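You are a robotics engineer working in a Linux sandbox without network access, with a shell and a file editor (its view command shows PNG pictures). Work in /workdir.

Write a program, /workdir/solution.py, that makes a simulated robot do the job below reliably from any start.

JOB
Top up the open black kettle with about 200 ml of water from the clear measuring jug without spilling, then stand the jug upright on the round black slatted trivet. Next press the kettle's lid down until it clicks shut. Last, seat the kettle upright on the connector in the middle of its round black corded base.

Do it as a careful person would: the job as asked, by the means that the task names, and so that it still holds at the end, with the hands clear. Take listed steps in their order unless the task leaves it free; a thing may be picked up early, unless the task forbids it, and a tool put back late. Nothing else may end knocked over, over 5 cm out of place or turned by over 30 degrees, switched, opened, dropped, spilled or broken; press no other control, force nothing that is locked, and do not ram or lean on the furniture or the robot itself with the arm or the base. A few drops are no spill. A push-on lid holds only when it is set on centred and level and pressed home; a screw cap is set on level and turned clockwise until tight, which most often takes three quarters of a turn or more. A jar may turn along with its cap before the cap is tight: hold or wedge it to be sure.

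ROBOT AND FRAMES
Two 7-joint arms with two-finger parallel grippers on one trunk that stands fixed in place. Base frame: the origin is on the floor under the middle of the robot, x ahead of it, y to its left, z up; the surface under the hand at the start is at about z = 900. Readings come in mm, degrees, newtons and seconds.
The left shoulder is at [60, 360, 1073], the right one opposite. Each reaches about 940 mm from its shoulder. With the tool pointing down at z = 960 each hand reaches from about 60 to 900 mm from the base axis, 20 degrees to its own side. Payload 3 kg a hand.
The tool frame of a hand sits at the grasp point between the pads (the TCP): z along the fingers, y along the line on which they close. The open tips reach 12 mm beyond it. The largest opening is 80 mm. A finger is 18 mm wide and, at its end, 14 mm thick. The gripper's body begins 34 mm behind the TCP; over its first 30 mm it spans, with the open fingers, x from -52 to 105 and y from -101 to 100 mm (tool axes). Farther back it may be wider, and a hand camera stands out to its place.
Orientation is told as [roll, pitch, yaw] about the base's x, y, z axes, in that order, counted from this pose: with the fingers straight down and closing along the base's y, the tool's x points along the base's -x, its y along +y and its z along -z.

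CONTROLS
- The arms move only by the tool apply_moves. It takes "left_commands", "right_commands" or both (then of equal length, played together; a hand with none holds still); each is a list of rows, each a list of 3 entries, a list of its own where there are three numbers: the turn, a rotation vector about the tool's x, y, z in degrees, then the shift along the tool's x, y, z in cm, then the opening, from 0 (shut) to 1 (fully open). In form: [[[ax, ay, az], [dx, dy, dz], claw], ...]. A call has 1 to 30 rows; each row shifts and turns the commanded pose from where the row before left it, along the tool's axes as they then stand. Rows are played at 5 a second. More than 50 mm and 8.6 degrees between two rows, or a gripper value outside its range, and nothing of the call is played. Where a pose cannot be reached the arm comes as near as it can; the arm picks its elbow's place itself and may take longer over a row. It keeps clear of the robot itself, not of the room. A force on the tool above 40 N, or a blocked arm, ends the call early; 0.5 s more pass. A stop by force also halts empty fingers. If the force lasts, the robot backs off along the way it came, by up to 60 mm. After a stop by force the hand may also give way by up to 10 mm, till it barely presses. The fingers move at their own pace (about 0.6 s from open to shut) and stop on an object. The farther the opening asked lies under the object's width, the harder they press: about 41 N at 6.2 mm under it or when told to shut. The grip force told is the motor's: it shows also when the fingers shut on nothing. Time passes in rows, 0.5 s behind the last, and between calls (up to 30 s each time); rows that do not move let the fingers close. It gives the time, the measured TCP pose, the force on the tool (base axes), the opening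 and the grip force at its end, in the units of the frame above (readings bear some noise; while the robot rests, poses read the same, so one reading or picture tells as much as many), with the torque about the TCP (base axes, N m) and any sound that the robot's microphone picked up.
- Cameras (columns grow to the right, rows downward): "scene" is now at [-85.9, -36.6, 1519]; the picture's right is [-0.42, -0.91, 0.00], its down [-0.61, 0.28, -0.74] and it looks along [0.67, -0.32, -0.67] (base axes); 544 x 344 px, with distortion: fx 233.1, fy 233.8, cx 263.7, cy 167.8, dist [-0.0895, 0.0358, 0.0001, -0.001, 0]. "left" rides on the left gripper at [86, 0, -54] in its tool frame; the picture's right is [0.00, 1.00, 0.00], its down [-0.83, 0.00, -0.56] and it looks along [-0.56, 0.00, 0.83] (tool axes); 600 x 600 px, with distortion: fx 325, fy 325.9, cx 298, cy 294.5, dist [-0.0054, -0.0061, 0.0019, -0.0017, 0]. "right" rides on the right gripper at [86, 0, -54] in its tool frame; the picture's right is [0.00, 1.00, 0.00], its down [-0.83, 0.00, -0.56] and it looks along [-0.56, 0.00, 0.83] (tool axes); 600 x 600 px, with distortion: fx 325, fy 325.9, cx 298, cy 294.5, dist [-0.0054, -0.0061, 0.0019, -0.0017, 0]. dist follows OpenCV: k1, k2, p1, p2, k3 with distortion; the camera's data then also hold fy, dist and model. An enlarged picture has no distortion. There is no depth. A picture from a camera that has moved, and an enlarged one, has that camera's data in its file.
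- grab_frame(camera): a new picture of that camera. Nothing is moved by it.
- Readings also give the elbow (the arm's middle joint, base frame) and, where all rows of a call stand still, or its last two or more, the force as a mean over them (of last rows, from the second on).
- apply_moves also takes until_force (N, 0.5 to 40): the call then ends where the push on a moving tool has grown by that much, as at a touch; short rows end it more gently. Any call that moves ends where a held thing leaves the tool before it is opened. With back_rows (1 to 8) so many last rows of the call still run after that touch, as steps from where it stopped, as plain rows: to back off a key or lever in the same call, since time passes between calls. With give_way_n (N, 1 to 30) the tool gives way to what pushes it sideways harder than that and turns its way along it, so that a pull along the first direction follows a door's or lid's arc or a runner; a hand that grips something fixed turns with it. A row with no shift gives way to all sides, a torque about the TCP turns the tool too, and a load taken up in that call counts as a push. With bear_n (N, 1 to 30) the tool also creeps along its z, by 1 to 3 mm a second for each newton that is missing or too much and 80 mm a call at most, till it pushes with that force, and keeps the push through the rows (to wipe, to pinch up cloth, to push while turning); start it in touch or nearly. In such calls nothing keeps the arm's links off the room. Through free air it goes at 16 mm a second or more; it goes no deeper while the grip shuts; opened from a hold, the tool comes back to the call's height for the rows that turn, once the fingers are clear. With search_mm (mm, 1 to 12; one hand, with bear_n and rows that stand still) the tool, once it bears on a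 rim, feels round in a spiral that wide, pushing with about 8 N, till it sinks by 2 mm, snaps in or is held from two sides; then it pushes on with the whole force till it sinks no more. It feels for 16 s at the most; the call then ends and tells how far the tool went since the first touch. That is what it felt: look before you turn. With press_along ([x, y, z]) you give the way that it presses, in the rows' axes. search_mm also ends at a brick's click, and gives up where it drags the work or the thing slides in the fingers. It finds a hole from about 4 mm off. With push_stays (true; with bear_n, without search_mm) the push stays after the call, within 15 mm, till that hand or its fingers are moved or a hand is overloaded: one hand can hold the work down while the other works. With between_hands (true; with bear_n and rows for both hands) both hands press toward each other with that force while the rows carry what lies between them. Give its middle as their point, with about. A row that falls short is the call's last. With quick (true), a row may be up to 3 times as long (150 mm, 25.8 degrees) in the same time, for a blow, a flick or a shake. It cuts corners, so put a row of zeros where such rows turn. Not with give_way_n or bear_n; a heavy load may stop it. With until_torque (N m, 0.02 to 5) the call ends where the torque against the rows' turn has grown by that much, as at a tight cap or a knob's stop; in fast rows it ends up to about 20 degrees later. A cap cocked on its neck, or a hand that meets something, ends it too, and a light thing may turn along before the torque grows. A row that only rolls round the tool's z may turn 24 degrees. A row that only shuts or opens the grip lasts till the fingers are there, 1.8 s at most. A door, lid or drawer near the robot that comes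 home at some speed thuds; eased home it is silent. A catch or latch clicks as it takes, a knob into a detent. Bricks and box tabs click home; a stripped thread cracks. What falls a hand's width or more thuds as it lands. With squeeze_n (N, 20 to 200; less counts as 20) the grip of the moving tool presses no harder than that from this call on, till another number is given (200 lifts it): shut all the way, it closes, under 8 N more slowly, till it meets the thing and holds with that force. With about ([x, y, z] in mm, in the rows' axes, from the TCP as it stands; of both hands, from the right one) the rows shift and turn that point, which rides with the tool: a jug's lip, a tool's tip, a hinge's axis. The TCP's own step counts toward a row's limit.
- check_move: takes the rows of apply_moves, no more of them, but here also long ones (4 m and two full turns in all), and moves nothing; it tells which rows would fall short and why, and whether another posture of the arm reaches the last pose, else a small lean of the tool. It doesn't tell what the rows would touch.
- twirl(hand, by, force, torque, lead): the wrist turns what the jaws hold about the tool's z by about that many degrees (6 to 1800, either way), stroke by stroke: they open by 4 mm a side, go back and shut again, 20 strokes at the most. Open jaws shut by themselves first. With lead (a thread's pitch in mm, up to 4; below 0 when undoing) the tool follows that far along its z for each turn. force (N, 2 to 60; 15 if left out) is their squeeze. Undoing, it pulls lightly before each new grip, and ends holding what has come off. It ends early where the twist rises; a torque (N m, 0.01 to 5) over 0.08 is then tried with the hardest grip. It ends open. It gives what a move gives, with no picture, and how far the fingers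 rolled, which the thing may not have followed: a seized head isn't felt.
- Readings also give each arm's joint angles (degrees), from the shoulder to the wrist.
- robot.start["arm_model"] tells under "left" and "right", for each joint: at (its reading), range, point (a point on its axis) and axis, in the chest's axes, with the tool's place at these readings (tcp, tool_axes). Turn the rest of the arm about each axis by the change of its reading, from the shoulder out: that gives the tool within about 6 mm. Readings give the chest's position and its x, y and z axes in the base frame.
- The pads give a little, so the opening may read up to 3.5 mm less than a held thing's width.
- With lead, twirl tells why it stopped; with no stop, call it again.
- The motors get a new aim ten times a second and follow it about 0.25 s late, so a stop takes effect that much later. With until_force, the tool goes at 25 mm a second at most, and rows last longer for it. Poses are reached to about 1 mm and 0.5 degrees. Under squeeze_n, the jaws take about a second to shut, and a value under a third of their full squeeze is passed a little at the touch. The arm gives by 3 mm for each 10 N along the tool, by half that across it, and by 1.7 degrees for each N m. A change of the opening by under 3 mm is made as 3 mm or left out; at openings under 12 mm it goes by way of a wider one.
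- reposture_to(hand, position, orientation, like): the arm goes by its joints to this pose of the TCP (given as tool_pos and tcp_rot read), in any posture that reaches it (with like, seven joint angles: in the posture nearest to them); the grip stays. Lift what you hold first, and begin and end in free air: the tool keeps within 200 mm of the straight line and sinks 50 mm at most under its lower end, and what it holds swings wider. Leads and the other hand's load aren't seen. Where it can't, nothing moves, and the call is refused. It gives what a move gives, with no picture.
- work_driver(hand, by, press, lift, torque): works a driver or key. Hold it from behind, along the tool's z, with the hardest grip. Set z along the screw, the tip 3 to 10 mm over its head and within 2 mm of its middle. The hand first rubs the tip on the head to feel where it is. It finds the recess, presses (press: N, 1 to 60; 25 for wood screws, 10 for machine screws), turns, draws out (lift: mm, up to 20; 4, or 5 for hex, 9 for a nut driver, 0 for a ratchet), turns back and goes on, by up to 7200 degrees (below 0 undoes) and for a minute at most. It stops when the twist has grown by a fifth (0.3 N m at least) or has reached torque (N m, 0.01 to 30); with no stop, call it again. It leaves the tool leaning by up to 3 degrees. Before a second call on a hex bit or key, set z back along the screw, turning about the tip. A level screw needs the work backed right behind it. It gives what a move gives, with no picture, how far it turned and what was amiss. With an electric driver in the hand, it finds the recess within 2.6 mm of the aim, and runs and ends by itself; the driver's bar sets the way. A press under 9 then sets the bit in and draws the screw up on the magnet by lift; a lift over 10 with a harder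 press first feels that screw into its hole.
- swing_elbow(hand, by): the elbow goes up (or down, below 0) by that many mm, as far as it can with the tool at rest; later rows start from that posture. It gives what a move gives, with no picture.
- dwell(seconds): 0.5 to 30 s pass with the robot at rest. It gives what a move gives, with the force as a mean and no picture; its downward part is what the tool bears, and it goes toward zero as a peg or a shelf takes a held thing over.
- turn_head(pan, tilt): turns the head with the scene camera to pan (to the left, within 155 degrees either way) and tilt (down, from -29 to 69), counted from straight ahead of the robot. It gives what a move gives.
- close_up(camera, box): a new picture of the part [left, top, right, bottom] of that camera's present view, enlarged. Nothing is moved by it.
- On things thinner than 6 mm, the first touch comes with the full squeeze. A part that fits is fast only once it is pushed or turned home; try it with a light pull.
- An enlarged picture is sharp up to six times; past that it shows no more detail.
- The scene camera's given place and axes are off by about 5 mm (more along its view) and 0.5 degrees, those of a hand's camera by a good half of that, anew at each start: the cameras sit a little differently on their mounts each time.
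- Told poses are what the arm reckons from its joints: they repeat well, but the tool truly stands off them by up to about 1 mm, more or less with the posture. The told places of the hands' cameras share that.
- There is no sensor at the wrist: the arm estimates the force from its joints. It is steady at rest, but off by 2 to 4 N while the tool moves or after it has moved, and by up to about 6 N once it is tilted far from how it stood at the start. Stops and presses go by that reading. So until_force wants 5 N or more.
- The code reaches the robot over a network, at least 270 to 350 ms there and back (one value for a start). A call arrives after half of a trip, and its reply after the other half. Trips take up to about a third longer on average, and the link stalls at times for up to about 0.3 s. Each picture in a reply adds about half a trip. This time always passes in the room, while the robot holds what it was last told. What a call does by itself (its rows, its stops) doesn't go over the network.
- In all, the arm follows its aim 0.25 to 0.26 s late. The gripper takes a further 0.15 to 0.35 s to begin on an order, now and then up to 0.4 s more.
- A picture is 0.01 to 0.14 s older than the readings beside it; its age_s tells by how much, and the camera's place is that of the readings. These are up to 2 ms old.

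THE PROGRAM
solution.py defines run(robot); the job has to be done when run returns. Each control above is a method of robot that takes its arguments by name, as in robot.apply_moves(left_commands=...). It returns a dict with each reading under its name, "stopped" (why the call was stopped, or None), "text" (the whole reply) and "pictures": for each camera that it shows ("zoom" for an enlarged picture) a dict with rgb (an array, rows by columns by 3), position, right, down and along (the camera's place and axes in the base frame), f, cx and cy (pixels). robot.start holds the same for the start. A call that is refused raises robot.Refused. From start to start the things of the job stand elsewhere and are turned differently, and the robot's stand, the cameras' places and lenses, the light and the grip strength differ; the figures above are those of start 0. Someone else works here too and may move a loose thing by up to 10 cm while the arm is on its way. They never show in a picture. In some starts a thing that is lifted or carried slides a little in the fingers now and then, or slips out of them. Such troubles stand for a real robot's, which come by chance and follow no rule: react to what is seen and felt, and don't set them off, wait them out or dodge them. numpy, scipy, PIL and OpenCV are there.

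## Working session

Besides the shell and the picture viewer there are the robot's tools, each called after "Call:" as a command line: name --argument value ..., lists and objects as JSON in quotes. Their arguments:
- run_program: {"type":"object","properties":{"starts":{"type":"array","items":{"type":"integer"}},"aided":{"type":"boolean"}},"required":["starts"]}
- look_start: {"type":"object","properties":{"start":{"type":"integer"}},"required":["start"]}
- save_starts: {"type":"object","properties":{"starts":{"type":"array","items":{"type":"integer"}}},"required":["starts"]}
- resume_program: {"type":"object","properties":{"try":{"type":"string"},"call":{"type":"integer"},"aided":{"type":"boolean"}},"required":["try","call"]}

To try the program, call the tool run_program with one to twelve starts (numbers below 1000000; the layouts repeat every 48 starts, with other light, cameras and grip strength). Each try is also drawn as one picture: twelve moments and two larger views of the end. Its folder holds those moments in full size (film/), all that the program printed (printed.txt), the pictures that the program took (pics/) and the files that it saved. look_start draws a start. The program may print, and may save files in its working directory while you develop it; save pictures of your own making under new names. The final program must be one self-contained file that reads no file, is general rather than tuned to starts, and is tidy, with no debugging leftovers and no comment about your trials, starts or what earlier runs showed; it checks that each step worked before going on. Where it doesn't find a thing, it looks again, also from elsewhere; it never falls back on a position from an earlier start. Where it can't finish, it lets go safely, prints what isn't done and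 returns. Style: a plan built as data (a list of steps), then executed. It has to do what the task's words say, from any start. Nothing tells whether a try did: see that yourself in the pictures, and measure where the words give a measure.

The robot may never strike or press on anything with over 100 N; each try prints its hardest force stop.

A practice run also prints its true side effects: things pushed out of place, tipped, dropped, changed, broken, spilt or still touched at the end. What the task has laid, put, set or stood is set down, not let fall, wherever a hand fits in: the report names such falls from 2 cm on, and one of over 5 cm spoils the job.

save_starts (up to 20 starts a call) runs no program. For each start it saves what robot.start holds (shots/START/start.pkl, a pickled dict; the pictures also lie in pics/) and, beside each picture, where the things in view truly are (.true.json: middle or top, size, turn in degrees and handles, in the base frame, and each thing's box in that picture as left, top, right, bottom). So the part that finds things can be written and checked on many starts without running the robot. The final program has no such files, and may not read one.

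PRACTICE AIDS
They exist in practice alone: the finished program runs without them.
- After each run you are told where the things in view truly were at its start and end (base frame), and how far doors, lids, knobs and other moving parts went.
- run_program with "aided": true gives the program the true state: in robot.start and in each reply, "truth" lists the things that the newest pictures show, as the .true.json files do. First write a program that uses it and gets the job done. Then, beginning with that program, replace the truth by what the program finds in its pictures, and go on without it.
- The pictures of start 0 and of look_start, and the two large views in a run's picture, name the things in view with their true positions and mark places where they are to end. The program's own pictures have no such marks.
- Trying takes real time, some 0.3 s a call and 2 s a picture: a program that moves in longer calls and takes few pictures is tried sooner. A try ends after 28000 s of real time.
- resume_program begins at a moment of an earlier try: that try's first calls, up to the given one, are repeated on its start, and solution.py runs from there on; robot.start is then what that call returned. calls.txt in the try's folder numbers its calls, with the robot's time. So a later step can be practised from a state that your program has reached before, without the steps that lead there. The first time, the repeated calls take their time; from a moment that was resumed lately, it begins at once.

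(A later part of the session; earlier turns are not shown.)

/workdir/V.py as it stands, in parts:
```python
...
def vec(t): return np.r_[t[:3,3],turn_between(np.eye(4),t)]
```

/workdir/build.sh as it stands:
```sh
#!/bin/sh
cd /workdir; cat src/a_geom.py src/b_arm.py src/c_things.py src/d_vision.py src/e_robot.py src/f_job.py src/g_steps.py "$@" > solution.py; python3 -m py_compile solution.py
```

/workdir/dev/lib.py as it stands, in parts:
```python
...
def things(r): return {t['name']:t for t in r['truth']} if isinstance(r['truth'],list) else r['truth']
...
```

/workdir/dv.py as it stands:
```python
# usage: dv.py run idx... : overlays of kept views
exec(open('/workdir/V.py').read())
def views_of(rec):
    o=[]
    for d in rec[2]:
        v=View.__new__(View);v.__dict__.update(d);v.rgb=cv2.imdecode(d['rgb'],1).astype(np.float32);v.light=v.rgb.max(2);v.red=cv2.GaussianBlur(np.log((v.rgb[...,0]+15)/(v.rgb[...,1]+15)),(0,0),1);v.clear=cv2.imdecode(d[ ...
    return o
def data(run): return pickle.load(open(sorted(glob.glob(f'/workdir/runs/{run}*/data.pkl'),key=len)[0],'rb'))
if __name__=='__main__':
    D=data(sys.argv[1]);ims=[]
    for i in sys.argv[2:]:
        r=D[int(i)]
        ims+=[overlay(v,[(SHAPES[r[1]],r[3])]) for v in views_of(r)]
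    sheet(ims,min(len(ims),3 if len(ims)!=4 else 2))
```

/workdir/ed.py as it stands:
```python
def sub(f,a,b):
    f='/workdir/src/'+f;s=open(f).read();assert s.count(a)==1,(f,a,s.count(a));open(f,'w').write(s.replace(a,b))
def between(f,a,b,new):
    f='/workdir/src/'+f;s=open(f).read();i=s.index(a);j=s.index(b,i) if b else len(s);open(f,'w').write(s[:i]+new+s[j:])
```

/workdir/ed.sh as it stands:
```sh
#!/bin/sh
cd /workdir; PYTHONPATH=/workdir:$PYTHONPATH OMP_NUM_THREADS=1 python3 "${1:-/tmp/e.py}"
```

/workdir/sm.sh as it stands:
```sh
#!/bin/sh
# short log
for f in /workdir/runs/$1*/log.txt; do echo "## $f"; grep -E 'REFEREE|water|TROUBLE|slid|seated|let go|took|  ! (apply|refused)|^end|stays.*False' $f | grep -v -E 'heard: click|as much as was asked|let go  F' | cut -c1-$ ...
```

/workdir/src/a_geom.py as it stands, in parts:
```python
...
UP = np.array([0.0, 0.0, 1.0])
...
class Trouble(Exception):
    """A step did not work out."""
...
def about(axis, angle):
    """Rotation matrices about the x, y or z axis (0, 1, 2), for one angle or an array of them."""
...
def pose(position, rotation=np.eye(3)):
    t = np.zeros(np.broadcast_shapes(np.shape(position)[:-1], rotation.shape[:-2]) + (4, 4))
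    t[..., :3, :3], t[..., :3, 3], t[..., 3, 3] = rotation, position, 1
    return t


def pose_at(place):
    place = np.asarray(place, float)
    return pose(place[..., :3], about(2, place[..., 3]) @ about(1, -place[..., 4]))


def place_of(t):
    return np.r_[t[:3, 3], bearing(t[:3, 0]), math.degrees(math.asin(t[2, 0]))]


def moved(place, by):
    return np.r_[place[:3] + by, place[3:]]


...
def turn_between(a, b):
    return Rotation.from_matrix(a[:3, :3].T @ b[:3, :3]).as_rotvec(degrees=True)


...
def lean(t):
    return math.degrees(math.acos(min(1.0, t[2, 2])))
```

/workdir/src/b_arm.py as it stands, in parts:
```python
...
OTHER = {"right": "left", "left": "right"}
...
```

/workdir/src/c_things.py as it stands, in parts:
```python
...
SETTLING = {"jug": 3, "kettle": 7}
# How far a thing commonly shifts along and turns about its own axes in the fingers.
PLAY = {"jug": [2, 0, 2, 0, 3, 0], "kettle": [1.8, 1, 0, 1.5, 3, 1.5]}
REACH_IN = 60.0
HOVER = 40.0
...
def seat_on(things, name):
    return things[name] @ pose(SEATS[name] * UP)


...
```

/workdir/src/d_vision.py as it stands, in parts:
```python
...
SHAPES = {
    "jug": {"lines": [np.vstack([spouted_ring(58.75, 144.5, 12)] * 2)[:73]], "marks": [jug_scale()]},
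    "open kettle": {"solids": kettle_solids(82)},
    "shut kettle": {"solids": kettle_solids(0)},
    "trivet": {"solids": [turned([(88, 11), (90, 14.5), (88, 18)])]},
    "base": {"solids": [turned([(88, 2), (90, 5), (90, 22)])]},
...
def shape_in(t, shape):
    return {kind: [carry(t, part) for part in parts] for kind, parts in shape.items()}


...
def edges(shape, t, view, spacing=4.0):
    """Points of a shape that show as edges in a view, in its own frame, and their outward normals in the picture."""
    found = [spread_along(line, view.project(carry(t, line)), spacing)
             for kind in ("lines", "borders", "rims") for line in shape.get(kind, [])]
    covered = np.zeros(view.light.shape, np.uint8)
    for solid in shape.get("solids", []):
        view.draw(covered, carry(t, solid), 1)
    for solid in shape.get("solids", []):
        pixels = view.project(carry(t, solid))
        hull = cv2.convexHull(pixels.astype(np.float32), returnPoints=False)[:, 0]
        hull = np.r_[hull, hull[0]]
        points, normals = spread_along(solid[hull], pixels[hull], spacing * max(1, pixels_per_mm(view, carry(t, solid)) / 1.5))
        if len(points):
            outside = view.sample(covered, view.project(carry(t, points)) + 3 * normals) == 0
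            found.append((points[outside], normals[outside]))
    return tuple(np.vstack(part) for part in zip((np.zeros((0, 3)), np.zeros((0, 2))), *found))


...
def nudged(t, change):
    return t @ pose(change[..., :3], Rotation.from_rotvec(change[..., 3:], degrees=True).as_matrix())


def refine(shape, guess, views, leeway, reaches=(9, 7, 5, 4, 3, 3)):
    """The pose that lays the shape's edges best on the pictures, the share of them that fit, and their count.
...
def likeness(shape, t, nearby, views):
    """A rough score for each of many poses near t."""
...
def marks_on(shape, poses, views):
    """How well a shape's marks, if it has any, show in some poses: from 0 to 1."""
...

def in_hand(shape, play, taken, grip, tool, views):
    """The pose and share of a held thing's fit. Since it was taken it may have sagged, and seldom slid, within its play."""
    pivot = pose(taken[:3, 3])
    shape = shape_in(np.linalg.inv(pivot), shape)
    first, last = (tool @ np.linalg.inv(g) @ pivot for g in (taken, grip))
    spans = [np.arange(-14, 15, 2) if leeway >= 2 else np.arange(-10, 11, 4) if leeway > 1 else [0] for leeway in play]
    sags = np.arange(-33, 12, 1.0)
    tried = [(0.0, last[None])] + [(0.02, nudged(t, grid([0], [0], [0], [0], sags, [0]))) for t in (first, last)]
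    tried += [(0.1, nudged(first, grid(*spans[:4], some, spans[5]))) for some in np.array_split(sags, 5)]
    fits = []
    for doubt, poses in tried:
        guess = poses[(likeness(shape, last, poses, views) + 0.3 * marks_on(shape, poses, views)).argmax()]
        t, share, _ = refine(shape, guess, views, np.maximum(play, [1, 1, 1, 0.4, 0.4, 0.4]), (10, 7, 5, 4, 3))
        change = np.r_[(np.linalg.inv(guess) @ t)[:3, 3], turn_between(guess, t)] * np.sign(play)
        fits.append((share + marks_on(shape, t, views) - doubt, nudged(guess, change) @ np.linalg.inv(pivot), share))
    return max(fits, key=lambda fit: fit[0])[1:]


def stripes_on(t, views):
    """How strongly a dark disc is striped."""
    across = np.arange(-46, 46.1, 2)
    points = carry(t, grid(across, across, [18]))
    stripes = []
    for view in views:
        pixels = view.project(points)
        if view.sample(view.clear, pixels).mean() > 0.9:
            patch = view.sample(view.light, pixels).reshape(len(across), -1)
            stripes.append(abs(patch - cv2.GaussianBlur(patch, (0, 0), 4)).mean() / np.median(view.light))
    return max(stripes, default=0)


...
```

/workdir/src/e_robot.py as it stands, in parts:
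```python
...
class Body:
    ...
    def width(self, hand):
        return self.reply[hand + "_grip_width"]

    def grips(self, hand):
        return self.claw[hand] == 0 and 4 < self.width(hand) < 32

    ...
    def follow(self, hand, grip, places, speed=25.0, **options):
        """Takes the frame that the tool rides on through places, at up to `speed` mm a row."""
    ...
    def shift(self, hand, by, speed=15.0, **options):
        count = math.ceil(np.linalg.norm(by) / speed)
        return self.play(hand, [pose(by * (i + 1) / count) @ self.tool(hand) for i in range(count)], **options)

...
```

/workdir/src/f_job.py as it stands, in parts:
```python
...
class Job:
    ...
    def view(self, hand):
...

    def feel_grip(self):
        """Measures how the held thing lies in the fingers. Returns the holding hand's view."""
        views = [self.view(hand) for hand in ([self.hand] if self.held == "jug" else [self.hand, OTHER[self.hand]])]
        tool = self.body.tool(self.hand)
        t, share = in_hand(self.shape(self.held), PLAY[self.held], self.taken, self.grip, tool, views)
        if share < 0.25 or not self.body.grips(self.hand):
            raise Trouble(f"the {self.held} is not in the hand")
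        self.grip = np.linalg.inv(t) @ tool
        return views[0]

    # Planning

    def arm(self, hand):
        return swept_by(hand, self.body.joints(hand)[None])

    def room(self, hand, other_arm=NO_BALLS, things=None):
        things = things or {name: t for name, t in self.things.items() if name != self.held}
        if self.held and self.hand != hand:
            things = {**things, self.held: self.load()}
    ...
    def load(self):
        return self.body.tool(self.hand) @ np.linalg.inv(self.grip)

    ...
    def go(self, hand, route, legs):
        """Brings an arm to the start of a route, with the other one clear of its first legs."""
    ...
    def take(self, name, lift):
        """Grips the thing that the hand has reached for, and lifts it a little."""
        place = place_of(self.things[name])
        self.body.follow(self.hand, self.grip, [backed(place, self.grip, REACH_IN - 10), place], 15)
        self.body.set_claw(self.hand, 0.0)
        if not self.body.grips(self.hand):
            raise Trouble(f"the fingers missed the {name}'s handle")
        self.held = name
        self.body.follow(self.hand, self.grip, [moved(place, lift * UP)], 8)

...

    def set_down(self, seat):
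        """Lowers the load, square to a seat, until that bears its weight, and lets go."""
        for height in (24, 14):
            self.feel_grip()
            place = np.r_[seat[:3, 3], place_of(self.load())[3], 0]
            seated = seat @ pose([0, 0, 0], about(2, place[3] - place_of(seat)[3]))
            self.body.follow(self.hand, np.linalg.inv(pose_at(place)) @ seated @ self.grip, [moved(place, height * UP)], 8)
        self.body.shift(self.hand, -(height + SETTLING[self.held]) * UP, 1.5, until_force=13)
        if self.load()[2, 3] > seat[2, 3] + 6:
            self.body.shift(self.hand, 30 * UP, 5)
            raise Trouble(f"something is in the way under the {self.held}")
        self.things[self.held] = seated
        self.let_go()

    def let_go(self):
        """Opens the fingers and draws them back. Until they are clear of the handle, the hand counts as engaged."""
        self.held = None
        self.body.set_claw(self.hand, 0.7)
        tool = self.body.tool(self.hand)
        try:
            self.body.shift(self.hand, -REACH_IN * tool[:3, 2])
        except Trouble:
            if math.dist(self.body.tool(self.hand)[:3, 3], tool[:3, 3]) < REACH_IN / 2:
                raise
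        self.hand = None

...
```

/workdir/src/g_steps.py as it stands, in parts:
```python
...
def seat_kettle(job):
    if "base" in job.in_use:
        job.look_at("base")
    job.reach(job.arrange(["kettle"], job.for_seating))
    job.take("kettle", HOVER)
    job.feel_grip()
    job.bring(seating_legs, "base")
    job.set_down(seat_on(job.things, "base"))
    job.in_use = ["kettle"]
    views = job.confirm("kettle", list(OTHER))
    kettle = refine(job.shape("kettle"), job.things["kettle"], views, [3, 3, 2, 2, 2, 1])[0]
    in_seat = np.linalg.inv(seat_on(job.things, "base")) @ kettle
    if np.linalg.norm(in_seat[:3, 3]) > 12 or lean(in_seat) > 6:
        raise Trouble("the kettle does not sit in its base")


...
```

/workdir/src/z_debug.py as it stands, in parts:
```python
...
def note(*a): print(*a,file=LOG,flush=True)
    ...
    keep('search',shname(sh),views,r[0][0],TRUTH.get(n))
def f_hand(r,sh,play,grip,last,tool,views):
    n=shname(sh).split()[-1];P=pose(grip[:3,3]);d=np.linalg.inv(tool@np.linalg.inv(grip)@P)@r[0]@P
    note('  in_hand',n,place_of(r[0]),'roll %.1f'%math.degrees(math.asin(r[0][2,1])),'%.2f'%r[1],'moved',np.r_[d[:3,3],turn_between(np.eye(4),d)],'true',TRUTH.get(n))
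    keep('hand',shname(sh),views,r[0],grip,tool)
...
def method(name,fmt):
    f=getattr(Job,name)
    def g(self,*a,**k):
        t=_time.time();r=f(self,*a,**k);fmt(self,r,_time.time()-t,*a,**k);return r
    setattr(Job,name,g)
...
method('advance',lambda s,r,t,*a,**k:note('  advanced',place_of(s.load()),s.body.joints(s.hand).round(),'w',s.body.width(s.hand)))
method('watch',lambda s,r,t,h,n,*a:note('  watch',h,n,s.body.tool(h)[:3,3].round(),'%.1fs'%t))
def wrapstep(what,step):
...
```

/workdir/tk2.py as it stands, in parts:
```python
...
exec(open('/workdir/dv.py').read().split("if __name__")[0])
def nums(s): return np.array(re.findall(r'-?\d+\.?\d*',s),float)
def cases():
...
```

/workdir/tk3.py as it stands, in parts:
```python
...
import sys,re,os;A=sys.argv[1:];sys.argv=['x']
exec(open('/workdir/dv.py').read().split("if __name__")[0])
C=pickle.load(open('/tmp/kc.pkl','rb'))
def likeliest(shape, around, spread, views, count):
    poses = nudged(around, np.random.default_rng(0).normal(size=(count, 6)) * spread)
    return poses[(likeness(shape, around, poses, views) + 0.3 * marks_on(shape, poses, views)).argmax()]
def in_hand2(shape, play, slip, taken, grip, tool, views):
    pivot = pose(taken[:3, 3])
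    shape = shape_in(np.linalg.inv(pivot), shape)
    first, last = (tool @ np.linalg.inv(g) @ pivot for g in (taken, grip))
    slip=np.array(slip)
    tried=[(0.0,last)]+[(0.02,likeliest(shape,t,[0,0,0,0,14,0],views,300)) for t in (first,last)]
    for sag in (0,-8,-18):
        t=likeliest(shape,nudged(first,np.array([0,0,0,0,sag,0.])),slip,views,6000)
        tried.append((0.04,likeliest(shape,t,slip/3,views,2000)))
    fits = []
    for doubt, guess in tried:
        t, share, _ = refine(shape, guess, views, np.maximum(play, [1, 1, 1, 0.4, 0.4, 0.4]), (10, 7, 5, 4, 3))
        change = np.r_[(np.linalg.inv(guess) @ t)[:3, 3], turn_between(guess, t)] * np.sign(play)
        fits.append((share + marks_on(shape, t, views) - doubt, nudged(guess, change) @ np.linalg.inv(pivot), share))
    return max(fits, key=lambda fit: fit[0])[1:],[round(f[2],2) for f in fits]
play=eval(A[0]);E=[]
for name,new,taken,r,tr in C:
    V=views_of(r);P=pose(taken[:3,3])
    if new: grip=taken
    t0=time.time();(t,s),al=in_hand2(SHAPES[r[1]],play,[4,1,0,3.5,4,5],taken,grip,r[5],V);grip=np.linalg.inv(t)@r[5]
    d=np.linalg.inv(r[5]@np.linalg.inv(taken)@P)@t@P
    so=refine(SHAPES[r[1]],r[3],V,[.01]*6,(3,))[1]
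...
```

```bash
cd /workdir && cat > /tmp/e.py <<'EOF'
from ed import *
sub('e_robot.py','4 < self.width(hand) < 32','self.width(hand) > 4')
sub('f_job.py','''        if not self.body.grips(self.hand):
            raise Trouble(f"the fingers missed''','''        if not 4 < self.body.width(self.hand) < 32:
            raise Trouble(f"the fingers missed''')
sub('d_vision.py','("lines", "borders", "rims")','("lines", "borders")')
between('c_things.py','# How far a thing commonly shifts','REACH_IN =','''# How far a thing shifts along and turns about its own axes in the fingers: commonly, and when it slips.
PLAY = {"jug": [2, 0, 2, 0, 3, 0], "kettle": [2.5, 1.5, 0, 2, 3, 2]}
SLIP = {"jug": [7, 0, 7, 0, 5, 0], "kettle": [4, 1, 0, 3.5, 4, 5]}
''')
between('d_vision.py','def in_hand(','def stripes_on','''def likeliest(shape, around, spread, views, count):
    """The likeliest of many poses scattered round a guess."""
    poses = nudged(around, np.random.default_rng(0).normal(size=(count, 6)) * spread)
    return poses[(likeness(shape, around, poses, views) + 0.3 * marks_on(shape, poses, views)).argmax()]


def in_hand(shape, name, taken, grip, tool, views):
    """The pose and share of a held thing's fit. Since it was taken it may have sagged, and seldom slipped."""
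    pivot, slip, sag = pose(taken[:3, 3]), np.array(SLIP[name]), np.eye(6)[4]
    shape = shape_in(np.linalg.inv(pivot), shape)
    first, last = (tool @ np.linalg.inv(g) @ pivot for g in (taken, grip))
    tried = [(0.0, last)] + [(0.02, likeliest(shape, t, 14 * sag, views, 400)) for t in (first, last)]
    for angle in (2, -7, -16, -25):
        rough = likeliest(shape, nudged(first, angle * sag), slip, views, 5000)
        tried.append((0.1 if "marks" in shape else 0.03, likeliest(shape, rough, slip / 3, views, 1500)))
    fits = []
    for doubt, guess in tried:
        t, share, _ = refine(shape, guess, views, np.maximum(PLAY[name], [1, 1, 1, 0.4, 0.4, 0.4]), (10, 7, 5, 4, 3))
        change = np.r_[(np.linalg.inv(guess) @ t)[:3, 3], turn_between(guess, t)] * np.sign(PLAY[name])
        fits.append((share + marks_on(shape, t, views) - doubt, nudged(guess, change) @ np.linalg.inv(pivot), share))
    return max(fits, key=lambda fit: fit[0])[1:]


''')
between('f_job.py','    def feel_grip','    # Planning','''    def feel_grip(self, needed=True):
        """Measures how the held thing lies in the fingers. Returns the holding hand's view."""
        if not self.body.grips(self.hand):
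            raise Trouble(f"the {self.held} is not in the hand")
        views = [self.view(hand) for hand in ([self.hand] if self.held == "jug" else [self.hand, OTHER[self.hand]])]
        tool = self.body.tool(self.hand)
        t, share = in_hand(self.shape(self.held), self.held, self.taken, self.grip, tool, views)
        if share > 0.25:
            self.grip = np.linalg.inv(t) @ tool
        elif needed:
            raise Trouble(f"the {self.held} is not to be seen in the hand")
        return views[0]

''')
between('f_job.py','    def set_down','    def let_go','''    def set_down(self, seat):
        """Lowers the load, square to a seat, until it is borne, and lets go. Returns how high over the seat it stayed."""
        for height in (24, 14):
            self.feel_grip(needed=False)
            place = np.r_[seat[:3, 3], place_of(self.load())[3], 0]
            seated = seat @ pose([0, 0, 0], about(2, place[3] - place_of(seat)[3]))
            self.body.follow(self.hand, np.linalg.inv(pose_at(place)) @ seated @ self.grip, [moved(place, height * UP)], 8)
        self.body.shift(self.hand, -(height + SETTLING[self.held]) * UP, 1.5, until_force=13)
        over = self.load()[2, 3] - seat[2, 3]
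        if over > 11:
            self.body.shift(self.hand, 30 * UP, 5)
            raise Trouble(f"something is in the way under the {self.held}")
        self.things[self.held] = seated
        self.let_go()
        return over

''')
sub('g_steps.py','    job.set_down(seat_on(job.things, "base"))','    over = job.set_down(seat_on(job.things, "base"))')
sub('g_steps.py','    if np.linalg.norm(in_seat[:3, 3]) > 12 or lean(in_seat) > 6:','    if max(over, in_seat[2, 3]) > 5.5 or np.linalg.norm(in_seat[:2, 3]) > 15 or lean(in_seat) > 6:')
EOF
./ed.sh; cat > th2.py <<'EOF'
# replay jug in-hand fits against the logged ones
import sys,re;A=sys.argv[1:];sys.argv=['x']
exec(open('/workdir/dv.py').read().split("if __name__")[0])
def nums(s): return np.array(re.findall(r'-?\d+\.?\d*',s),float)
E=[];T=[]
for f in sorted(glob.glob(f'runs/{A[1]}*/data.pkl')):
    D=pickle.load(open(f,'rb'));L=open(f.replace('data.pkl','log.txt')).read().split('\n');new=True
    for l,m in zip(L,L[1:]):
        if 'took' in l: new=True
        if 'in_hand '+A[0] not in l: continue
        i=int(nums(m)[0]);r=D[i]
        if new: taken=grip=r[4];new=False
        V=views_of(r);t0=time.time();t,s=in_hand(SHAPES[r[1]],A[0],taken,grip,r[5],V);grip=np.linalg.inv(t)@r[5];T.append(time.time()-t0)
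        d=vec(np.linalg.inv(r[3])@t);E.append(d)
        if abs(d[:3]).max()>2.5 or abs(d[3:]).max()>1.2: print(f.split('/')[1],i,'%.2f'%s,'old',l.split(']')[1][:16],d,'lean %.1f old %.1f'%(lean(t),lean(r[3])),l.split('true')[1][-8:],'marks %.2f %.2f'%tuple(marks_on(SHAPES[r[1]],x,V) for x in(t,r[3])))
print(len(E),np.sqrt((np.array(E)**2).mean(0)),np.mean(T))
EOF
export OMP_NUM_THREADS=1 PYTHONPATH=/workdir:$PYTHONPATH; python3 th2.py jug 029 > /tmp/a.out 2>&1 & python3 th2.py jug 030 >/tmp/b.out 2>&1; wait; cat /tmp/a.out /tmp/b.out | tr -s ' '
```

```text
029_start60 8 0.74 old roll -0.2 0.66 [ 1. 0. 0.6 -0. -1.4 0. ] lean 2.9 old 1.5 3. ] marks 0.33 0.61
54 [0.4 0. 0.1 0. 0.3 0. ] 1.8313051771234583
030_start111 11 0.84 old roll 0.1 0.74 m [ 4.1 -0. -0.3 0. -1.7 -0. ] lean 22.2 old 20.5 None marks 0.25 0.24
108 [0.6 0. 0.1 0. 0.3 0. ] 1.6774960027800665
```

```bash
cd /workdir && python3 - <<'EOF'
s=open('src/z_debug.py').read()
s=s.replace("def f_hand(r,sh,play,grip,last,tool,views):","def f_hand(r,sh,nm,grip,last,tool,views):")
s=s.replace("method('watch'","method('set_down',lambda s,r,t,*a:note('  set down over %.1f'%r))\nmethod('watch'")
open('src/z_debug.py','w').write(s)
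EOF
sed -i 's/|seated|/|seated|set down|/' sm.sh; ./build.sh src/z_debug.py
```

```text
(no output)
```

Call:
run_program --starts '[128,131,132,134,137,138,139,141,142,143,165,169]'

```text
start 128: the program ran to its end; ended at 314 s after 107 calls; force stops 0; side effects: jug tipped; spilled 295 ml or g; jug is still touched; jug was dropped, not set down; something was spilt; picture: runs/033_start128/film.png
truly, at the start (base frame, mm): measuring jug middle [332.0, -204.0, 972.0], turned -11.0 degrees; kettle middle [291.0, 92.0, 998.0], turned 16.0 degrees; trivet top [585.0, -183.0, 918.0], turned 11.0 degrees; kettle lid middle [312.0, 98.0, 1156.0], turned to 81.8 degrees (shut 0.0, open 82.0); kettle base top [657.0, 235.0, 917.0], turned -2.0 degrees
truly, at the end (base frame, mm): measuring jug middle [-90.0, -251.0, 805.0], turned -53.0 degrees; kettle middle [448.0, 82.0, 998.0], turned 93.0 degrees; trivet top [585.0, -183.0, 918.0], turned 11.0 degrees; kettle lid middle [447.0, 104.0, 1156.0], turned to 81.8 degrees (shut 0.0, open 82.0); kettle base top [657.0, 235.0, 917.0], turned -2.0 degrees; tap spout middle [612.0, 640.0, 1172.0], turned to 0.0 degrees (shut 0.0, open 60.0); slotted turner middle [333.0, -570.0, 916.0], turned 0.0 degrees; whisk middle [290.0, -650.0, 926.0], turned 0.0 degrees; right zone key middle [474.0, -650.0, 905.0], slid to -0.0 (shut 0.0, open 2.0); left zone key middle [474.0, -540.0, 905.0], slid to -0.0 (shut 0.0, open 2.0); plus key middle [474.0, -475.0, 905.0], slid to -0.0 (shut 0.0, open 2.0)
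truly, parts that move: kettle lid turns from 0 (shut) to 82 (open) degrees: 81.8 at the start, 81.8 to 81.9 on the way, 81.8 at the end; hob power key slides from 0 (shut) to 2 (open) mm: -0 at the start, -0 to -0 on the way, -0 at the end; minus key slides from 0 (shut) to 2 (open) mm: -0 at the start, -0 to -0 on the way, -0 at the end; kettle switch turns from 0 (shut) to 14 (open) degrees: 0 at the start, 0 to 0 on the way, 0 at the end; plus key slides from 0 (shut) to 2 (open) mm: -0 at the start, -0 to -0 on the way, -0 at the end; top drawer unit drawer slides from 0 (shut) to 635 (open) mm: 0 at the start, 0 to 0 on the way, 0 at the end; left zone key slides from 0 (shut) to 2 (open) mm: -0 at the start, -0 to -0 on the way, -0 at the end; tap spout turns from 0 (shut) to 60 (open) degrees: 0 at the start, 0 to 0 on the way, 0 at the end
Trouble while trying to pour 200 ml from the jug into the kettle: the right hand was stopped: stopped in row 11 (right hand): the held thing left the tool; the commanded pose is now the measured one.
Trouble while trying to pour 200 ml from the jug into the kettle: the right hand was stopped: stopped in row 14 (right hand): the held thing left the tool; the commanded pose is now the measured one.
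Trouble while trying to pour 200 ml from the jug into the kettle: the jug is not where it was.
Trouble while trying to pour 200 ml from the jug into the kettle: the jug is not where it was.
Not done: pour 200 ml from the jug into the kettle; stand the jug on the trivet; press the kettle's lid shut; seat the kettle on its base.

start 131: the program ran to its end; ended at 305 s after 111 calls; force stops 0; side effects: none; picture: runs/033_start131/film.png
truly, at the start (base frame, mm): measuring jug middle [378.0, -185.0, 972.0], turned -6.0 degrees; kettle middle [488.0, 42.0, 998.0], turned 119.0 degrees; trivet top [600.0, -240.0, 918.0], turned -90.0 degrees; kettle lid middle [477.0, 61.0, 1156.0], turned to 81.8 degrees (shut 0.0, open 82.0); kettle base top [880.0, 265.0, 917.0], turned -166.0 degrees
truly, at the end (base frame, mm): measuring jug middle [584.0, -236.0, 990.0], turned 169.0 degrees; kettle middle [850.0, 278.0, 1014.0], turned 156.0 degrees; kettle lid middle [876.0, 266.0, 1115.0], turned to -0.0 degrees (shut 0.0, open 82.0); tap spout middle [662.0, 590.0, 1172.0], turned to 0.0 degrees (shut 0.0, open 60.0); slotted turner middle [383.0, -620.0, 916.0], turned 0.0 degrees; whisk middle [340.0, -700.0, 926.0], turned 0.0 degrees; left zone key middle [524.0, -590.0, 905.0], slid to -0.0 (shut 0.0, open 2.0); right zone key middle [524.0, -700.0, 905.0], slid to -0.0 (shut 0.0, open 2.0); plus key middle [524.0, -525.0, 905.0], slid to -0.0 (shut 0.0, open 2.0); minus key middle [524.0, -485.0, 905.0], slid to -0.0 (shut 0.0, open 2.0)
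truly, parts that move: kettle lid turns from 0 (shut) to 82 (open) degrees: 81.8 at the start, -0 to 81.8 on the way, -0 at the end; hob power key slides from 0 (shut) to 2 (open) mm: -0 at the start, -0 to -0 on the way, -0 at the end; minus key slides from 0 (shut) to 2 (open) mm: -0 at the start, -0 to -0 on the way, -0 at the end; top drawer unit drawer slides from 0 (shut) to 635 (open) mm: 0 at the start, 0 to 0 on the way, 0 at the end; kettle switch turns from 0 (shut) to 14 (open) degrees: 0 at the start, 0 to 0 on the way, 0 at the end; plus key slides from 0 (shut) to 2 (open) mm: -0 at the start, -0 to -0 on the way, -0 at the end; second drawer unit drawer slides from 0 (shut) to 635 (open) mm: 0 at the start, 0 to 0 on the way, 0 at the end; tap spout turns from 0 (shut) to 60 (open) degrees: 0 at the start, 0 to 0 on the way, 0 at the end
Poured about 200 ml.
Done.

start 132: the program ran to its end; ended at 515 s after 206 calls; force stops 0; side effects: none; picture: runs/033_start132/film.png
truly, at the start (base frame, mm): measuring jug middle [300.0, -98.0, 972.0], turned 37.0 degrees; kettle middle [372.0, 130.0, 998.0], turned 170.0 degrees; trivet top [560.0, -154.0, 918.0], turned -124.0 degrees; kettle lid middle [351.0, 133.0, 1156.0], turned to 81.8 degrees (shut 0.0, open 82.0); kettle base top [848.0, 358.0, 917.0], turned 40.0 degrees; tap spout middle [612.0, 640.0, 1172.0], turned to 0.0 degrees (shut 0.0, open 60.0); duck piece middle [664.0, -405.0, 924.0], turned -90.0 degrees; duck piece middle [634.0, -443.0, 924.0], turned -90.0 degrees; duck piece middle [695.0, -395.0, 925.0], turned -90.0 degrees; duck piece middle [656.0, -441.0, 920.0], turned -90.0 degrees; duck piece middle [671.0, -432.0, 920.0], turned -90.0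 degrees; hob power key middle [474.0, -390.0, 905.0], slid to -0.0 (shut 0.0, open 2.0); duck piece middle [651.0, -504.0, 919.0], turned -90.0 degrees; minus key middle [474.0, -435.0, 905.0], slid to -0.0 (shut 0.0, open 2.0); duck piece middle [689.0, -475.0, 919.0], turned -90.0 degrees; duck piece middle [630.0, -533.0, 921.0], turned -90.0 degrees
truly, at the end (base frame, mm): measuring jug middle [557.0, -170.0, 990.0], turned -95.0 degrees; kettle middle [830.0, 359.0, 1016.0], turned 175.0 degrees; kettle lid middle [853.0, 357.0, 1118.0], turned to -0.0 degrees (shut 0.0, open 82.0); tap spout middle [612.0, 640.0, 1172.0], turned to 0.0 degrees (shut 0.0, open 60.0); slotted turner middle [333.0, -570.0, 916.0], turned 0.0 degrees; whisk middle [290.0, -650.0, 926.0], turned 0.0 degrees; right zone key middle [474.0, -650.0, 905.0], slid to -0.0 (shut 0.0, open 2.0); left zone key middle [474.0, -540.0, 905.0], slid to -0.0 (shut 0.0, open 2.0); plus key middle [474.0, -475.0, 905.0], slid to -0.0 (shut 0.0, open 2.0)
truly, parts that move: kettle lid turns from 0 (shut) to 82 (open) degrees: 81.8 at the start, -0 to 81.8 on the way, -0 at the end; tap spout turns from 0 (shut) to 60 (open) degrees: 0 at the start, 0 to 0 on the way, 0 at the end; hob power key slides from 0 (shut) to 2 (open) mm: -0 at the start, -0 to -0 on the way, -0 at the end; minus key slides from 0 (shut) to 2 (open) mm: -0 at the start, -0 to -0 on the way, -0 at the end; plus key slides from 0 (shut) to 2 (open) mm: -0 at the start, -0 to -0 on the way, -0 at the end; left zone key slides from 0 (shut) to 2 (open) mm: -0 at the start, -0 to -0 on the way, -0 at the end; top drawer unit drawer slides from 0 (shut) to 635 (open) mm: 0 at the start, 0 to 0 on the way, 0 at the end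; kettle switch turns from 0 (shut) to 14 (open) degrees: 0 at the start, 0 to 0 on the way, -0 at the end
Poured about 197 ml.
Trouble while trying to seat the kettle on its base: the kettle does not sit in its base.
Trouble while trying to seat the kettle on its base: the kettle is not where it was.
Trouble while trying to seat the kettle on its base: the fingers missed the kettle's handle.
Trouble while trying to seat the kettle on its base: the kettle is not where it was.
Not done: seat the kettle on its base.

start 134: the program ran to its end; ended at 273 s after 106 calls; force stops 0; side effects: none; picture: runs/033_start134/film.png
truly, at the start (base frame, mm): measuring jug middle [381.0, -437.0, 972.0], turned -90.0 degrees; kettle middle [421.0, 112.0, 998.0], turned -176.0 degrees; trivet top [514.0, -210.0, 918.0], turned -65.0 degrees; kettle lid middle [399.0, 110.0, 1156.0], turned to 81.8 degrees (shut 0.0, open 82.0); kettle base top [701.0, 241.0, 917.0], turned -96.0 degrees; tap spout middle [612.0, 590.0, 1172.0], turned to 0.0 degrees (shut 0.0, open 60.0)
truly, at the end (base frame, mm): measuring jug middle [520.0, -197.0, 990.0], turned 64.0 degrees; kettle middle [668.0, 240.0, 1014.0], turned 173.0 degrees; kettle lid middle [696.0, 236.0, 1115.0], turned to -0.0 degrees (shut 0.0, open 82.0); tap spout middle [612.0, 590.0, 1172.0], turned to 0.0 degrees (shut 0.0, open 60.0); slotted turner middle [333.0, -620.0, 916.0], turned 0.0 degrees; whisk middle [290.0, -700.0, 926.0], turned 0.0 degrees; left zone key middle [474.0, -590.0, 905.0], slid to -0.0 (shut 0.0, open 2.0); right zone key middle [474.0, -700.0, 905.0], slid to -0.0 (shut 0.0, open 2.0); plus key middle [474.0, -525.0, 905.0], slid to -0.0 (shut 0.0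, open 2.0); minus key middle [474.0, -485.0, 905.0], slid to -0.0 (shut 0.0, open 2.0); hob power key middle [474.0, -440.0, 905.0], slid to -0.0 (shut 0.0, open 2.0)
truly, parts that move: kettle lid turns from 0 (shut) to 82 (open) degrees: 81.8 at the start, -0 to 81.8 on the way, -0 at the end; tap spout turns from 0 (shut) to 60 (open) degrees: 0 at the start, 0 to 0 on the way, 0 at the end; hob power key slides from 0 (shut) to 2 (open) mm: -0 at the start, -0 to -0 on the way, -0 at the end; plus key slides from 0 (shut) to 2 (open) mm: -0 at the start, -0 to -0 on the way, -0 at the end; left zone key slides from 0 (shut) to 2 (open) mm: -0 at the start, -0 to -0 on the way, -0 at the end; right zone key slides from 0 (shut) to 2 (open) mm: -0 at the start, -0 to -0 on the way, -0 at the end; minus key slides from 0 (shut) to 2 (open) mm: -0 at the start, -0 to -0 on the way, -0 at the end; middle zone key slides from 0 (shut) to 2 (open) mm: -0 at the start, -0 to -0 on the way, -0 at the end
Poured about 194 ml.
Done.

start 137: the program ran to its end; ended at 341 s after 128 calls; force stops 0; side effects: none; picture: runs/033_start137/film.png
truly, at the start (base frame, mm): measuring jug middle [396.0, -127.0, 972.0], turned 68.0 degrees; kettle middle [409.0, 104.0, 998.0], turned 166.0 degrees; trivet top [600.0, -190.0, 918.0], turned -90.0 degrees; kettle lid middle [387.0, 108.0, 1156.0], turned to 81.8 degrees (shut 0.0, open 82.0); kettle base top [906.0, 342.0, 917.0], turned -146.0 degrees; tap spout middle [662.0, 640.0, 1172.0], turned to 0.0 degrees (shut 0.0, open 60.0)
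truly, at the end (base frame, mm): measuring jug middle [604.0, -176.0, 990.0], turned 82.0 degrees; kettle middle [871.0, 341.0, 1014.0], turned 178.0 degrees; kettle lid middle [899.0, 340.0, 1115.0], turned to -0.0 degrees (shut 0.0, open 82.0); tap spout middle [662.0, 640.0, 1172.0], turned to 0.0 degrees (shut 0.0, open 60.0); whisk middle [340.0, -650.0, 926.0], turned 0.0 degrees; slotted turner middle [383.0, -570.0, 916.0], turned 0.0 degrees; right zone key middle [524.0, -650.0, 905.0], slid to -0.0 (shut 0.0, open 2.0); left zone key middle [524.0, -540.0, 905.0], slid to -0.0 (shut 0.0, open 2.0)
truly, parts that move: kettle lid turns from 0 (shut) to 82 (open) degrees: 81.8 at the start, -0 to 81.8 on the way, -0 at the end; tap spout turns from 0 (shut) to 60 (open) degrees: 0 at the start, 0 to 0 on the way, 0 at the end; kettle switch turns from 0 (shut) to 14 (open) degrees: 0 at the start, 0 to 0 on the way, 0 at the end; top drawer unit drawer slides from 0 (shut) to 635 (open) mm: 0 at the start, 0 to 0 on the way, 0 at the end; hob power key slides from 0 (shut) to 2 (open) mm: -0 at the start, -0 to -0 on the way, -0 at the end; minus key slides from 0 (shut) to 2 (open) mm: -0 at the start, -0 to -0 on the way, -0 at the end; second drawer unit drawer slides from 0 (shut) to 635 (open) mm: 0 at the start, 0 to 0 on the way, 0 at the end; plus key slides from 0 (shut) to 2 (open) mm: -0 at the start, -0 to -0 on the way, -0 at the end
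Poured about 197 ml.
Done.

start 138: the program ran to its end; ended at 297 s after 102 calls; force stops 0; side effects: none; picture: runs/033_start138/film.png
truly, at the start (base frame, mm): measuring jug middle [329.0, -475.0, 972.0], turned 71.0 degrees; kettle middle [412.0, 25.0, 998.0], turned 112.0 degrees; trivet top [599.0, -247.0, 918.0], turned -146.0 degrees; kettle lid middle [404.0, 45.0, 1156.0], turned to 81.8 degrees (shut 0.0, open 82.0); kettle base top [813.0, 274.0, 921.0], turned -152.0 degrees
truly, at the end (base frame, mm): measuring jug middle [600.0, -236.0, 990.0], turned 81.0 degrees; kettle middle [785.0, 259.0, 1018.0], turned -152.0 degrees; kettle lid middle [808.0, 272.0, 1119.0], turned to -0.0 degrees (shut 0.0, open 82.0); tap spout middle [662.0, 540.0, 1172.0], turned to 0.0 degrees (shut 0.0, open 60.0); slotted turner middle [383.0, -670.0, 916.0], turned 0.0 degrees; whisk middle [340.0, -750.0, 926.0], turned 0.0 degrees; left zone key middle [524.0, -640.0, 905.0], slid to -0.0 (shut 0.0, open 2.0); plus key middle [524.0, -575.0, 905.0], slid to -0.0 (shut 0.0, open 2.0); minus key middle [524.0, -535.0, 905.0], slid to -0.0 (shut 0.0, open 2.0); hob power key middle [524.0, -490.0, 905.0], slid to -0.0 (shut 0.0, open 2.0); right zone key middle [524.0, -750.0, 905.0], slid to -0.0 (shut 0.0, open 2.0)
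truly, parts that move: kettle lid turns from 0 (shut) to 82 (open) degrees: 81.8 at the start, -0 to 81.8 on the way, -0 at the end; hob power key slides from 0 (shut) to 2 (open) mm: -0 at the start, -0 to -0 on the way, -0 at the end; minus key slides from 0 (shut) to 2 (open) mm: -0 at the start, -0 to -0 on the way, -0 at the end; plus key slides from 0 (shut) to 2 (open) mm: -0 at the start, -0 to -0 on the way, -0 at the end; left zone key slides from 0 (shut) to 2 (open) mm: -0 at the start, -0 to -0 on the way, -0 at the end; top drawer unit drawer slides from 0 (shut) to 635 (open) mm: 0 at the start, 0 to 0 on the way, 0 at the end; middle zone key slides from 0 (shut) to 2 (open) mm: -0 at the start, -0 to -0 on the way, -0 at the end; right zone key slides from 0 (shut) to 2 (open) mm: -0 at the start, -0 to -0 on the way, -0 at the end
Poured about 202 ml.
Done.

start 139: the program ran to its end; ended at 293 s after 108 calls; force stops 0; side effects: none; picture: runs/033_start139/film.png
truly, at the start (base frame, mm): measuring jug middle [319.0, -309.0, 972.0], turned 96.0 degrees; kettle middle [395.0, 120.0, 998.0], turned -158.0 degrees; trivet top [645.0, -6.0, 918.0], turned -88.0 degrees; kettle lid middle [375.0, 112.0, 1156.0], turned to 81.8 degrees (shut 0.0, open 82.0); kettle base top [909.0, 292.0, 917.0], turned -138.0 degrees
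truly, at the end (base frame, mm): measuring jug middle [644.0, -22.0, 990.0], turned -93.0 degrees; kettle middle [877.0, 307.0, 1014.0], turned 154.0 degrees; kettle lid middle [902.0, 294.0, 1115.0], turned to -0.0 degrees (shut 0.0, open 82.0); tap spout middle [662.0, 590.0, 1172.0], turned to 0.0 degrees (shut 0.0, open 60.0); slotted turner middle [383.0, -620.0, 916.0], turned 0.0 degrees; whisk middle [340.0, -700.0, 926.0], turned 0.0 degrees; left zone key middle [524.0, -590.0, 905.0], slid to -0.0 (shut 0.0, open 2.0); right zone key middle [524.0, -700.0, 905.0], slid to -0.0 (shut 0.0, open 2.0); plus key middle [524.0, -525.0, 905.0], slid to -0.0 (shut 0.0, open 2.0); minus key middle [524.0, -485.0, 905.0], slid to -0.0 (shut 0.0, open 2.0)
truly, parts that move: kettle lid turns from 0 (shut) to 82 (open) degrees: 81.8 at the start, -0 to 81.8 on the way, -0 at the end; hob power key slides from 0 (shut) to 2 (open) mm: -0 at the start, -0 to -0 on the way, -0 at the end; minus key slides from 0 (shut) to 2 (open) mm: -0 at the start, -0 to -0 on the way, -0 at the end; top drawer unit drawer slides from 0 (shut) to 635 (open) mm: 0 at the start, 0 to 0 on the way, 0 at the end; plus key slides from 0 (shut) to 2 (open) mm: -0 at the start, -0 to -0 on the way, -0 at the end; kettle switch turns from 0 (shut) to 14 (open) degrees: 0 at the start, 0 to 0 on the way, 0 at the end; tap spout turns from 0 (shut) to 60 (open) degrees: 0 at the start, 0 to 0 on the way, 0 at the end; tap lever turns from 0 (shut) to 40 (open) degrees: 0 at the start, 0 to 0 on the way, 0 at the end
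Poured about 202 ml.
Done.

start 141: the program ran to its end; ended at 309 s after 111 calls; force stops 0; side effects: none; picture: runs/033_start141/film.png
truly, at the start (base frame, mm): measuring jug middle [304.0, -350.0, 972.0], turned 25.0 degrees; kettle middle [365.0, 68.0, 998.0], turned -108.0 degrees; trivet top [621.0, -128.0, 918.0], turned 22.0 degrees; kettle lid middle [359.0, 47.0, 1156.0], turned to 81.8 degrees (shut 0.0, open 82.0); kettle base top [906.0, 254.0, 917.0], turned 50.0 degrees; tap spout middle [662.0, 590.0, 1172.0], turned to 0.0 degrees (shut 0.0, open 60.0)
truly, at the end (base frame, mm): measuring jug middle [618.0, -116.0, 990.0], turned 102.0 degrees; kettle middle [893.0, 226.0, 1014.0], turned -110.0 degrees; kettle lid middle [903.0, 252.0, 1115.0], turned to -0.0 degrees (shut 0.0, open 82.0); slotted turner middle [383.0, -620.0, 916.0], turned 0.0 degrees; whisk middle [340.0, -700.0, 926.0], turned 0.0 degrees; left zone key middle [524.0, -590.0, 905.0], slid to -0.0 (shut 0.0, open 2.0); right zone key middle [524.0, -700.0, 905.0], slid to -0.0 (shut 0.0, open 2.0); plus key middle [524.0, -525.0, 905.0], slid to -0.0 (shut 0.0, open 2.0); minus key middle [524.0, -485.0, 905.0], slid to -0.0 (shut 0.0, open 2.0)
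truly, parts that move: kettle lid turns from 0 (shut) to 82 (open) degrees: 81.8 at the start, -0 to 82 on the way, -0 at the end; tap spout turns from 0 (shut) to 60 (open) degrees: 0 at the start, 0 to 0 on the way, 0 at the end; hob power key slides from 0 (shut) to 2 (open) mm: -0 at the start, -0 to -0 on the way, -0 at the end; minus key slides from 0 (shut) to 2 (open) mm: -0 at the start, -0 to -0 on the way, -0 at the end; plus key slides from 0 (shut) to 2 (open) mm: -0 at the start, -0 to -0 on the way, -0 at the end; left zone key slides from 0 (shut) to 2 (open) mm: -0 at the start, -0 to -0 on the way, -0 at the end; top drawer unit drawer slides from 0 (shut) to 635 (open) mm: 0 at the start, 0 to 0 on the way, 0 at the end; kettle switch turns from 0 (shut) to 14 (open) degrees: 0 at the start, 0 to 0 on the way, 0 at the end
Poured about 180 ml.
Done.

start 142: the program ran to its end; ended at 357 s after 134 calls; force stops 0; side effects: none; picture: runs/033_start142/film.png
truly, at the start (base frame, mm): measuring jug middle [335.0, -252.0, 972.0], turned -152.0 degrees; kettle middle [373.0, 97.0, 998.0], turned 102.0 degrees; trivet top [641.0, -219.0, 918.0], turned 98.0 degrees; kettle lid middle [368.0, 118.0, 1156.0], turned to 81.8 degrees (shut 0.0, open 82.0); kettle base top [910.0, 242.0, 917.0], turned -29.0 degrees; kettle switch middle [463.0, 141.0, 922.0], turned to 0.0 degrees (shut 0.0, open 14.0); tap spout middle [662.0, 540.0, 1172.0], turned to 0.0 degrees (shut 0.0, open 60.0)
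truly, at the end (base frame, mm): measuring jug middle [638.0, -203.0, 990.0], turned 102.0 degrees; kettle middle [879.0, 228.0, 1014.0], turned -158.0 degrees; kettle lid middle [905.0, 238.0, 1115.0], turned to -0.0 degrees (shut 0.0, open 82.0); tap spout middle [662.0, 540.0, 1172.0], turned to 0.0 degrees (shut 0.0, open 60.0); slotted turner middle [383.0, -670.0, 916.0], turned 0.0 degrees; whisk middle [340.0, -750.0, 926.0], turned 0.0 degrees; left zone key middle [524.0, -640.0, 905.0], slid to -0.0 (shut 0.0, open 2.0); plus key middle [524.0, -575.0, 905.0], slid to -0.0 (shut 0.0, open 2.0); minus key middle [524.0, -535.0, 905.0], slid to -0.0 (shut 0.0, open 2.0); hob power key middle [524.0, -490.0, 905.0], slid to -0.0 (shut 0.0, open 2.0); right zone key middle [524.0, -750.0, 905.0], slid to -0.0 (shut 0.0, open 2.0)
truly, parts that move: kettle lid turns from 0 (shut) to 82 (open) degrees: 81.8 at the start, -0 to 81.8 on the way, -0 at the end; kettle switch turns from 0 (shut) to 14 (open) degrees: 0 at the start, 0 to 0 on the way, 0 at the end; tap spout turns from 0 (shut) to 60 (open) degrees: 0 at the start, 0 to 0 on the way, 0 at the end; left zone key slides from 0 (shut) to 2 (open) mm: -0 at the start, -0 to -0 on the way, -0 at the end; plus key slides from 0 (shut) to 2 (open) mm: -0 at the start, -0 to -0 on the way, -0 at the end; minus key slides from 0 (shut) to 2 (open) mm: -0 at the start, -0 to -0 on the way, -0 at the end; right zone key slides from 0 (shut) to 2 (open) mm: -0 at the start, -0 to -0 on the way, -0 at the end; hob power key slides from 0 (shut) to 2 (open) mm: -0 at the start, -0 to -0 on the way, -0 at the end
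Poured about 199 ml.
Done.

start 143: the program ran to its end; ended at 323 s after 120 calls; force stops 0; side effects: none; picture: runs/033_start143/film.png
truly, at the start (base frame, mm): measuring jug middle [306.0, -278.0, 972.0], turned -89.0 degrees; kettle middle [293.0, 55.0, 998.0], turned 94.0 degrees; trivet top [576.0, -167.0, 918.0], turned -150.0 degrees; kettle lid middle [291.0, 77.0, 1156.0], turned to 81.8 degrees (shut 0.0, open 82.0); kettle base top [729.0, 215.0, 917.0], turned -50.0 degrees
truly, at the end (base frame, mm): measuring jug middle [574.0, -154.0, 990.0], turned 89.0 degrees; kettle middle [693.0, 211.0, 1014.0], turned -170.0 degrees; kettle lid middle [721.0, 216.0, 1115.0], turned to -0.0 degrees (shut 0.0, open 82.0); tap spout middle [662.0, 640.0, 1172.0], turned to 0.0 degrees (shut 0.0, open 60.0); whisk middle [340.0, -650.0, 926.0], turned 0.0 degrees; slotted turner middle [383.0, -570.0, 916.0], turned 0.0 degrees; right zone key middle [524.0, -650.0, 905.0], slid to -0.0 (shut 0.0, open 2.0); left zone key middle [524.0, -540.0, 905.0], slid to -0.0 (shut 0.0, open 2.0)
truly, parts that move: kettle lid turns from 0 (shut) to 82 (open) degrees: 81.8 at the start, -0 to 81.8 on the way, -0 at the end; right zone key slides from 0 (shut) to 2 (open) mm: -0 at the start, -0 to -0 on the way, -0 at the end; left zone key slides from 0 (shut) to 2 (open) mm: -0 at the start, -0 to -0 on the way, -0 at the end; kettle switch turns from 0 (shut) to 14 (open) degrees: 0 at the start, 0 to 0 on the way, 0 at the end; hob power key slides from 0 (shut) to 2 (open) mm: -0 at the start, -0 to -0 on the way, -0 at the end; minus key slides from 0 (shut) to 2 (open) mm: -0 at the start, -0 to -0 on the way, -0 at the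 end; plus key slides from 0 (shut) to 2 (open) mm: -0 at the start, -0 to -0 on the way, -0 at the end; top drawer unit drawer slides from 0 (shut) to 635 (open) mm: 0 at the start, 0 to 0 on the way, 0 at the end
Poured about 203 ml.
Done.

start 165: the program ran to its end; ended at 363 s after 133 calls; force stops 0; side effects: none; picture: runs/033_start165/film.png
truly, at the start (base frame, mm): measuring jug middle [271.0, -292.0, 972.0], turned 63.0 degrees; kettle middle [431.0, 106.0, 998.0], turned -21.0 degrees; trivet top [541.0, -161.0, 918.0], turned 80.0 degrees; kettle lid middle [452.0, 99.0, 1156.0], turned to 81.8 degrees (shut 0.0, open 82.0); kettle base top [846.0, 356.0, 920.0], turned -78.0 degrees; tap spout middle [612.0, 640.0, 1172.0], turned to 0.0 degrees (shut 0.0, open 60.0)
truly, at the end (base frame, mm): measuring jug middle [531.0, -155.0, 990.0], turned 151.0 degrees; kettle middle [817.0, 329.0, 1015.0], turned -142.0 degrees; kettle lid middle [836.0, 343.0, 1117.0], turned to -0.0 degrees (shut 0.0, open 82.0); slotted turner middle [333.0, -570.0, 916.0], turned 0.0 degrees; whisk middle [290.0, -650.0, 926.0], turned 0.0 degrees; right zone key middle [474.0, -650.0, 905.0], slid to -0.0 (shut 0.0, open 2.0); left zone key middle [474.0, -540.0, 905.0], slid to -0.0 (shut 0.0, open 2.0); plus key middle [474.0, -475.0, 905.0], slid to -0.0 (shut 0.0, open 2.0)
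truly, parts that move: kettle lid turns from 0 (shut) to 82 (open) degrees: 81.8 at the start, -0 to 81.8 on the way, -0 at the end; tap spout turns from 0 (shut) to 60 (open) degrees: 0 at the start, 0 to 0 on the way, 0 at the end; hob power key slides from 0 (shut) to 2 (open) mm: -0 at the start, -0 to -0 on the way, -0 at the end; minus key slides from 0 (shut) to 2 (open) mm: -0 at the start, -0 to -0 on the way, -0 at the end; kettle switch turns from 0 (shut) to 14 (open) degrees: 0 at the start, 0 to 0 on the way, 0 at the end; plus key slides from 0 (shut) to 2 (open) mm: -0 at the start, -0 to -0 on the way, -0 at the end; left zone key slides from 0 (shut) to 2 (open) mm: -0 at the start, -0 to -0 on the way, -0 at the end; top drawer unit drawer slides from 0 (shut) to 635 (open) mm: 0 at the start, 0 to 0 on the way, 0 at the end
Poured about 204 ml.
Done.

start 169: the program ran to its end; ended at 277 s after 102 calls; force stops 0; side effects: none; picture: runs/033_start169/film.png
truly, at the start (base frame, mm): measuring jug middle [353.0, -352.0, 972.0], turned -26.0 degrees; kettle middle [398.0, 36.0, 998.0], turned 152.0 degrees; trivet top [600.0, -190.0, 918.0], turned -90.0 degrees; kettle lid middle [379.0, 45.0, 1156.0], turned to 81.8 degrees (shut 0.0, open 82.0); kettle base top [891.0, 323.0, 917.0], turned 159.0 degrees; tap spout middle [662.0, 640.0, 1172.0], turned to 0.0 degrees (shut 0.0, open 60.0)
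truly, at the end (base frame, mm): measuring jug middle [589.0, -201.0, 990.0], turned -139.0 degrees; kettle middle [859.0, 332.0, 1015.0], turned 173.0 degrees; kettle lid middle [883.0, 330.0, 1117.0], turned to -0.0 degrees (shut 0.0, open 82.0); tap spout middle [662.0, 640.0, 1172.0], turned to 0.0 degrees (shut 0.0, open 60.0); whisk middle [340.0, -650.0, 926.0], turned 0.0 degrees; slotted turner middle [383.0, -570.0, 916.0], turned 0.0 degrees; right zone key middle [524.0, -650.0, 905.0], slid to -0.0 (shut 0.0, open 2.0); left zone key middle [524.0, -540.0, 905.0], slid to -0.0 (shut 0.0, open 2.0)
truly, parts that move: kettle lid turns from 0 (shut) to 82 (open) degrees: 81.8 at the start, -0 to 81.8 on the way, -0 at the end; tap spout turns from 0 (shut) to 60 (open) degrees: 0 at the start, 0 to 0 on the way, 0 at the end; hob power key slides from 0 (shut) to 2 (open) mm: -0 at the start, -0 to -0 on the way, -0 at the end; minus key slides from 0 (shut) to 2 (open) mm: -0 at the start, -0 to -0 on the way, -0 at the end; plus key slides from 0 (shut) to 2 (open) mm: -0 at the start, -0 to -0 on the way, -0 at the end; left zone key slides from 0 (shut) to 2 (open) mm: -0 at the start, -0 to -0 on the way, -0 at the end; right zone key slides from 0 (shut) to 2 (open) mm: -0 at the start, -0 to -0 on the way, -0 at the end; kettle switch turns from 0 (shut) to 14 (open) degrees: 0 at the start, 0 to 0 on the way, 0 at the end
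Poured about 196 ml.
Done.
```

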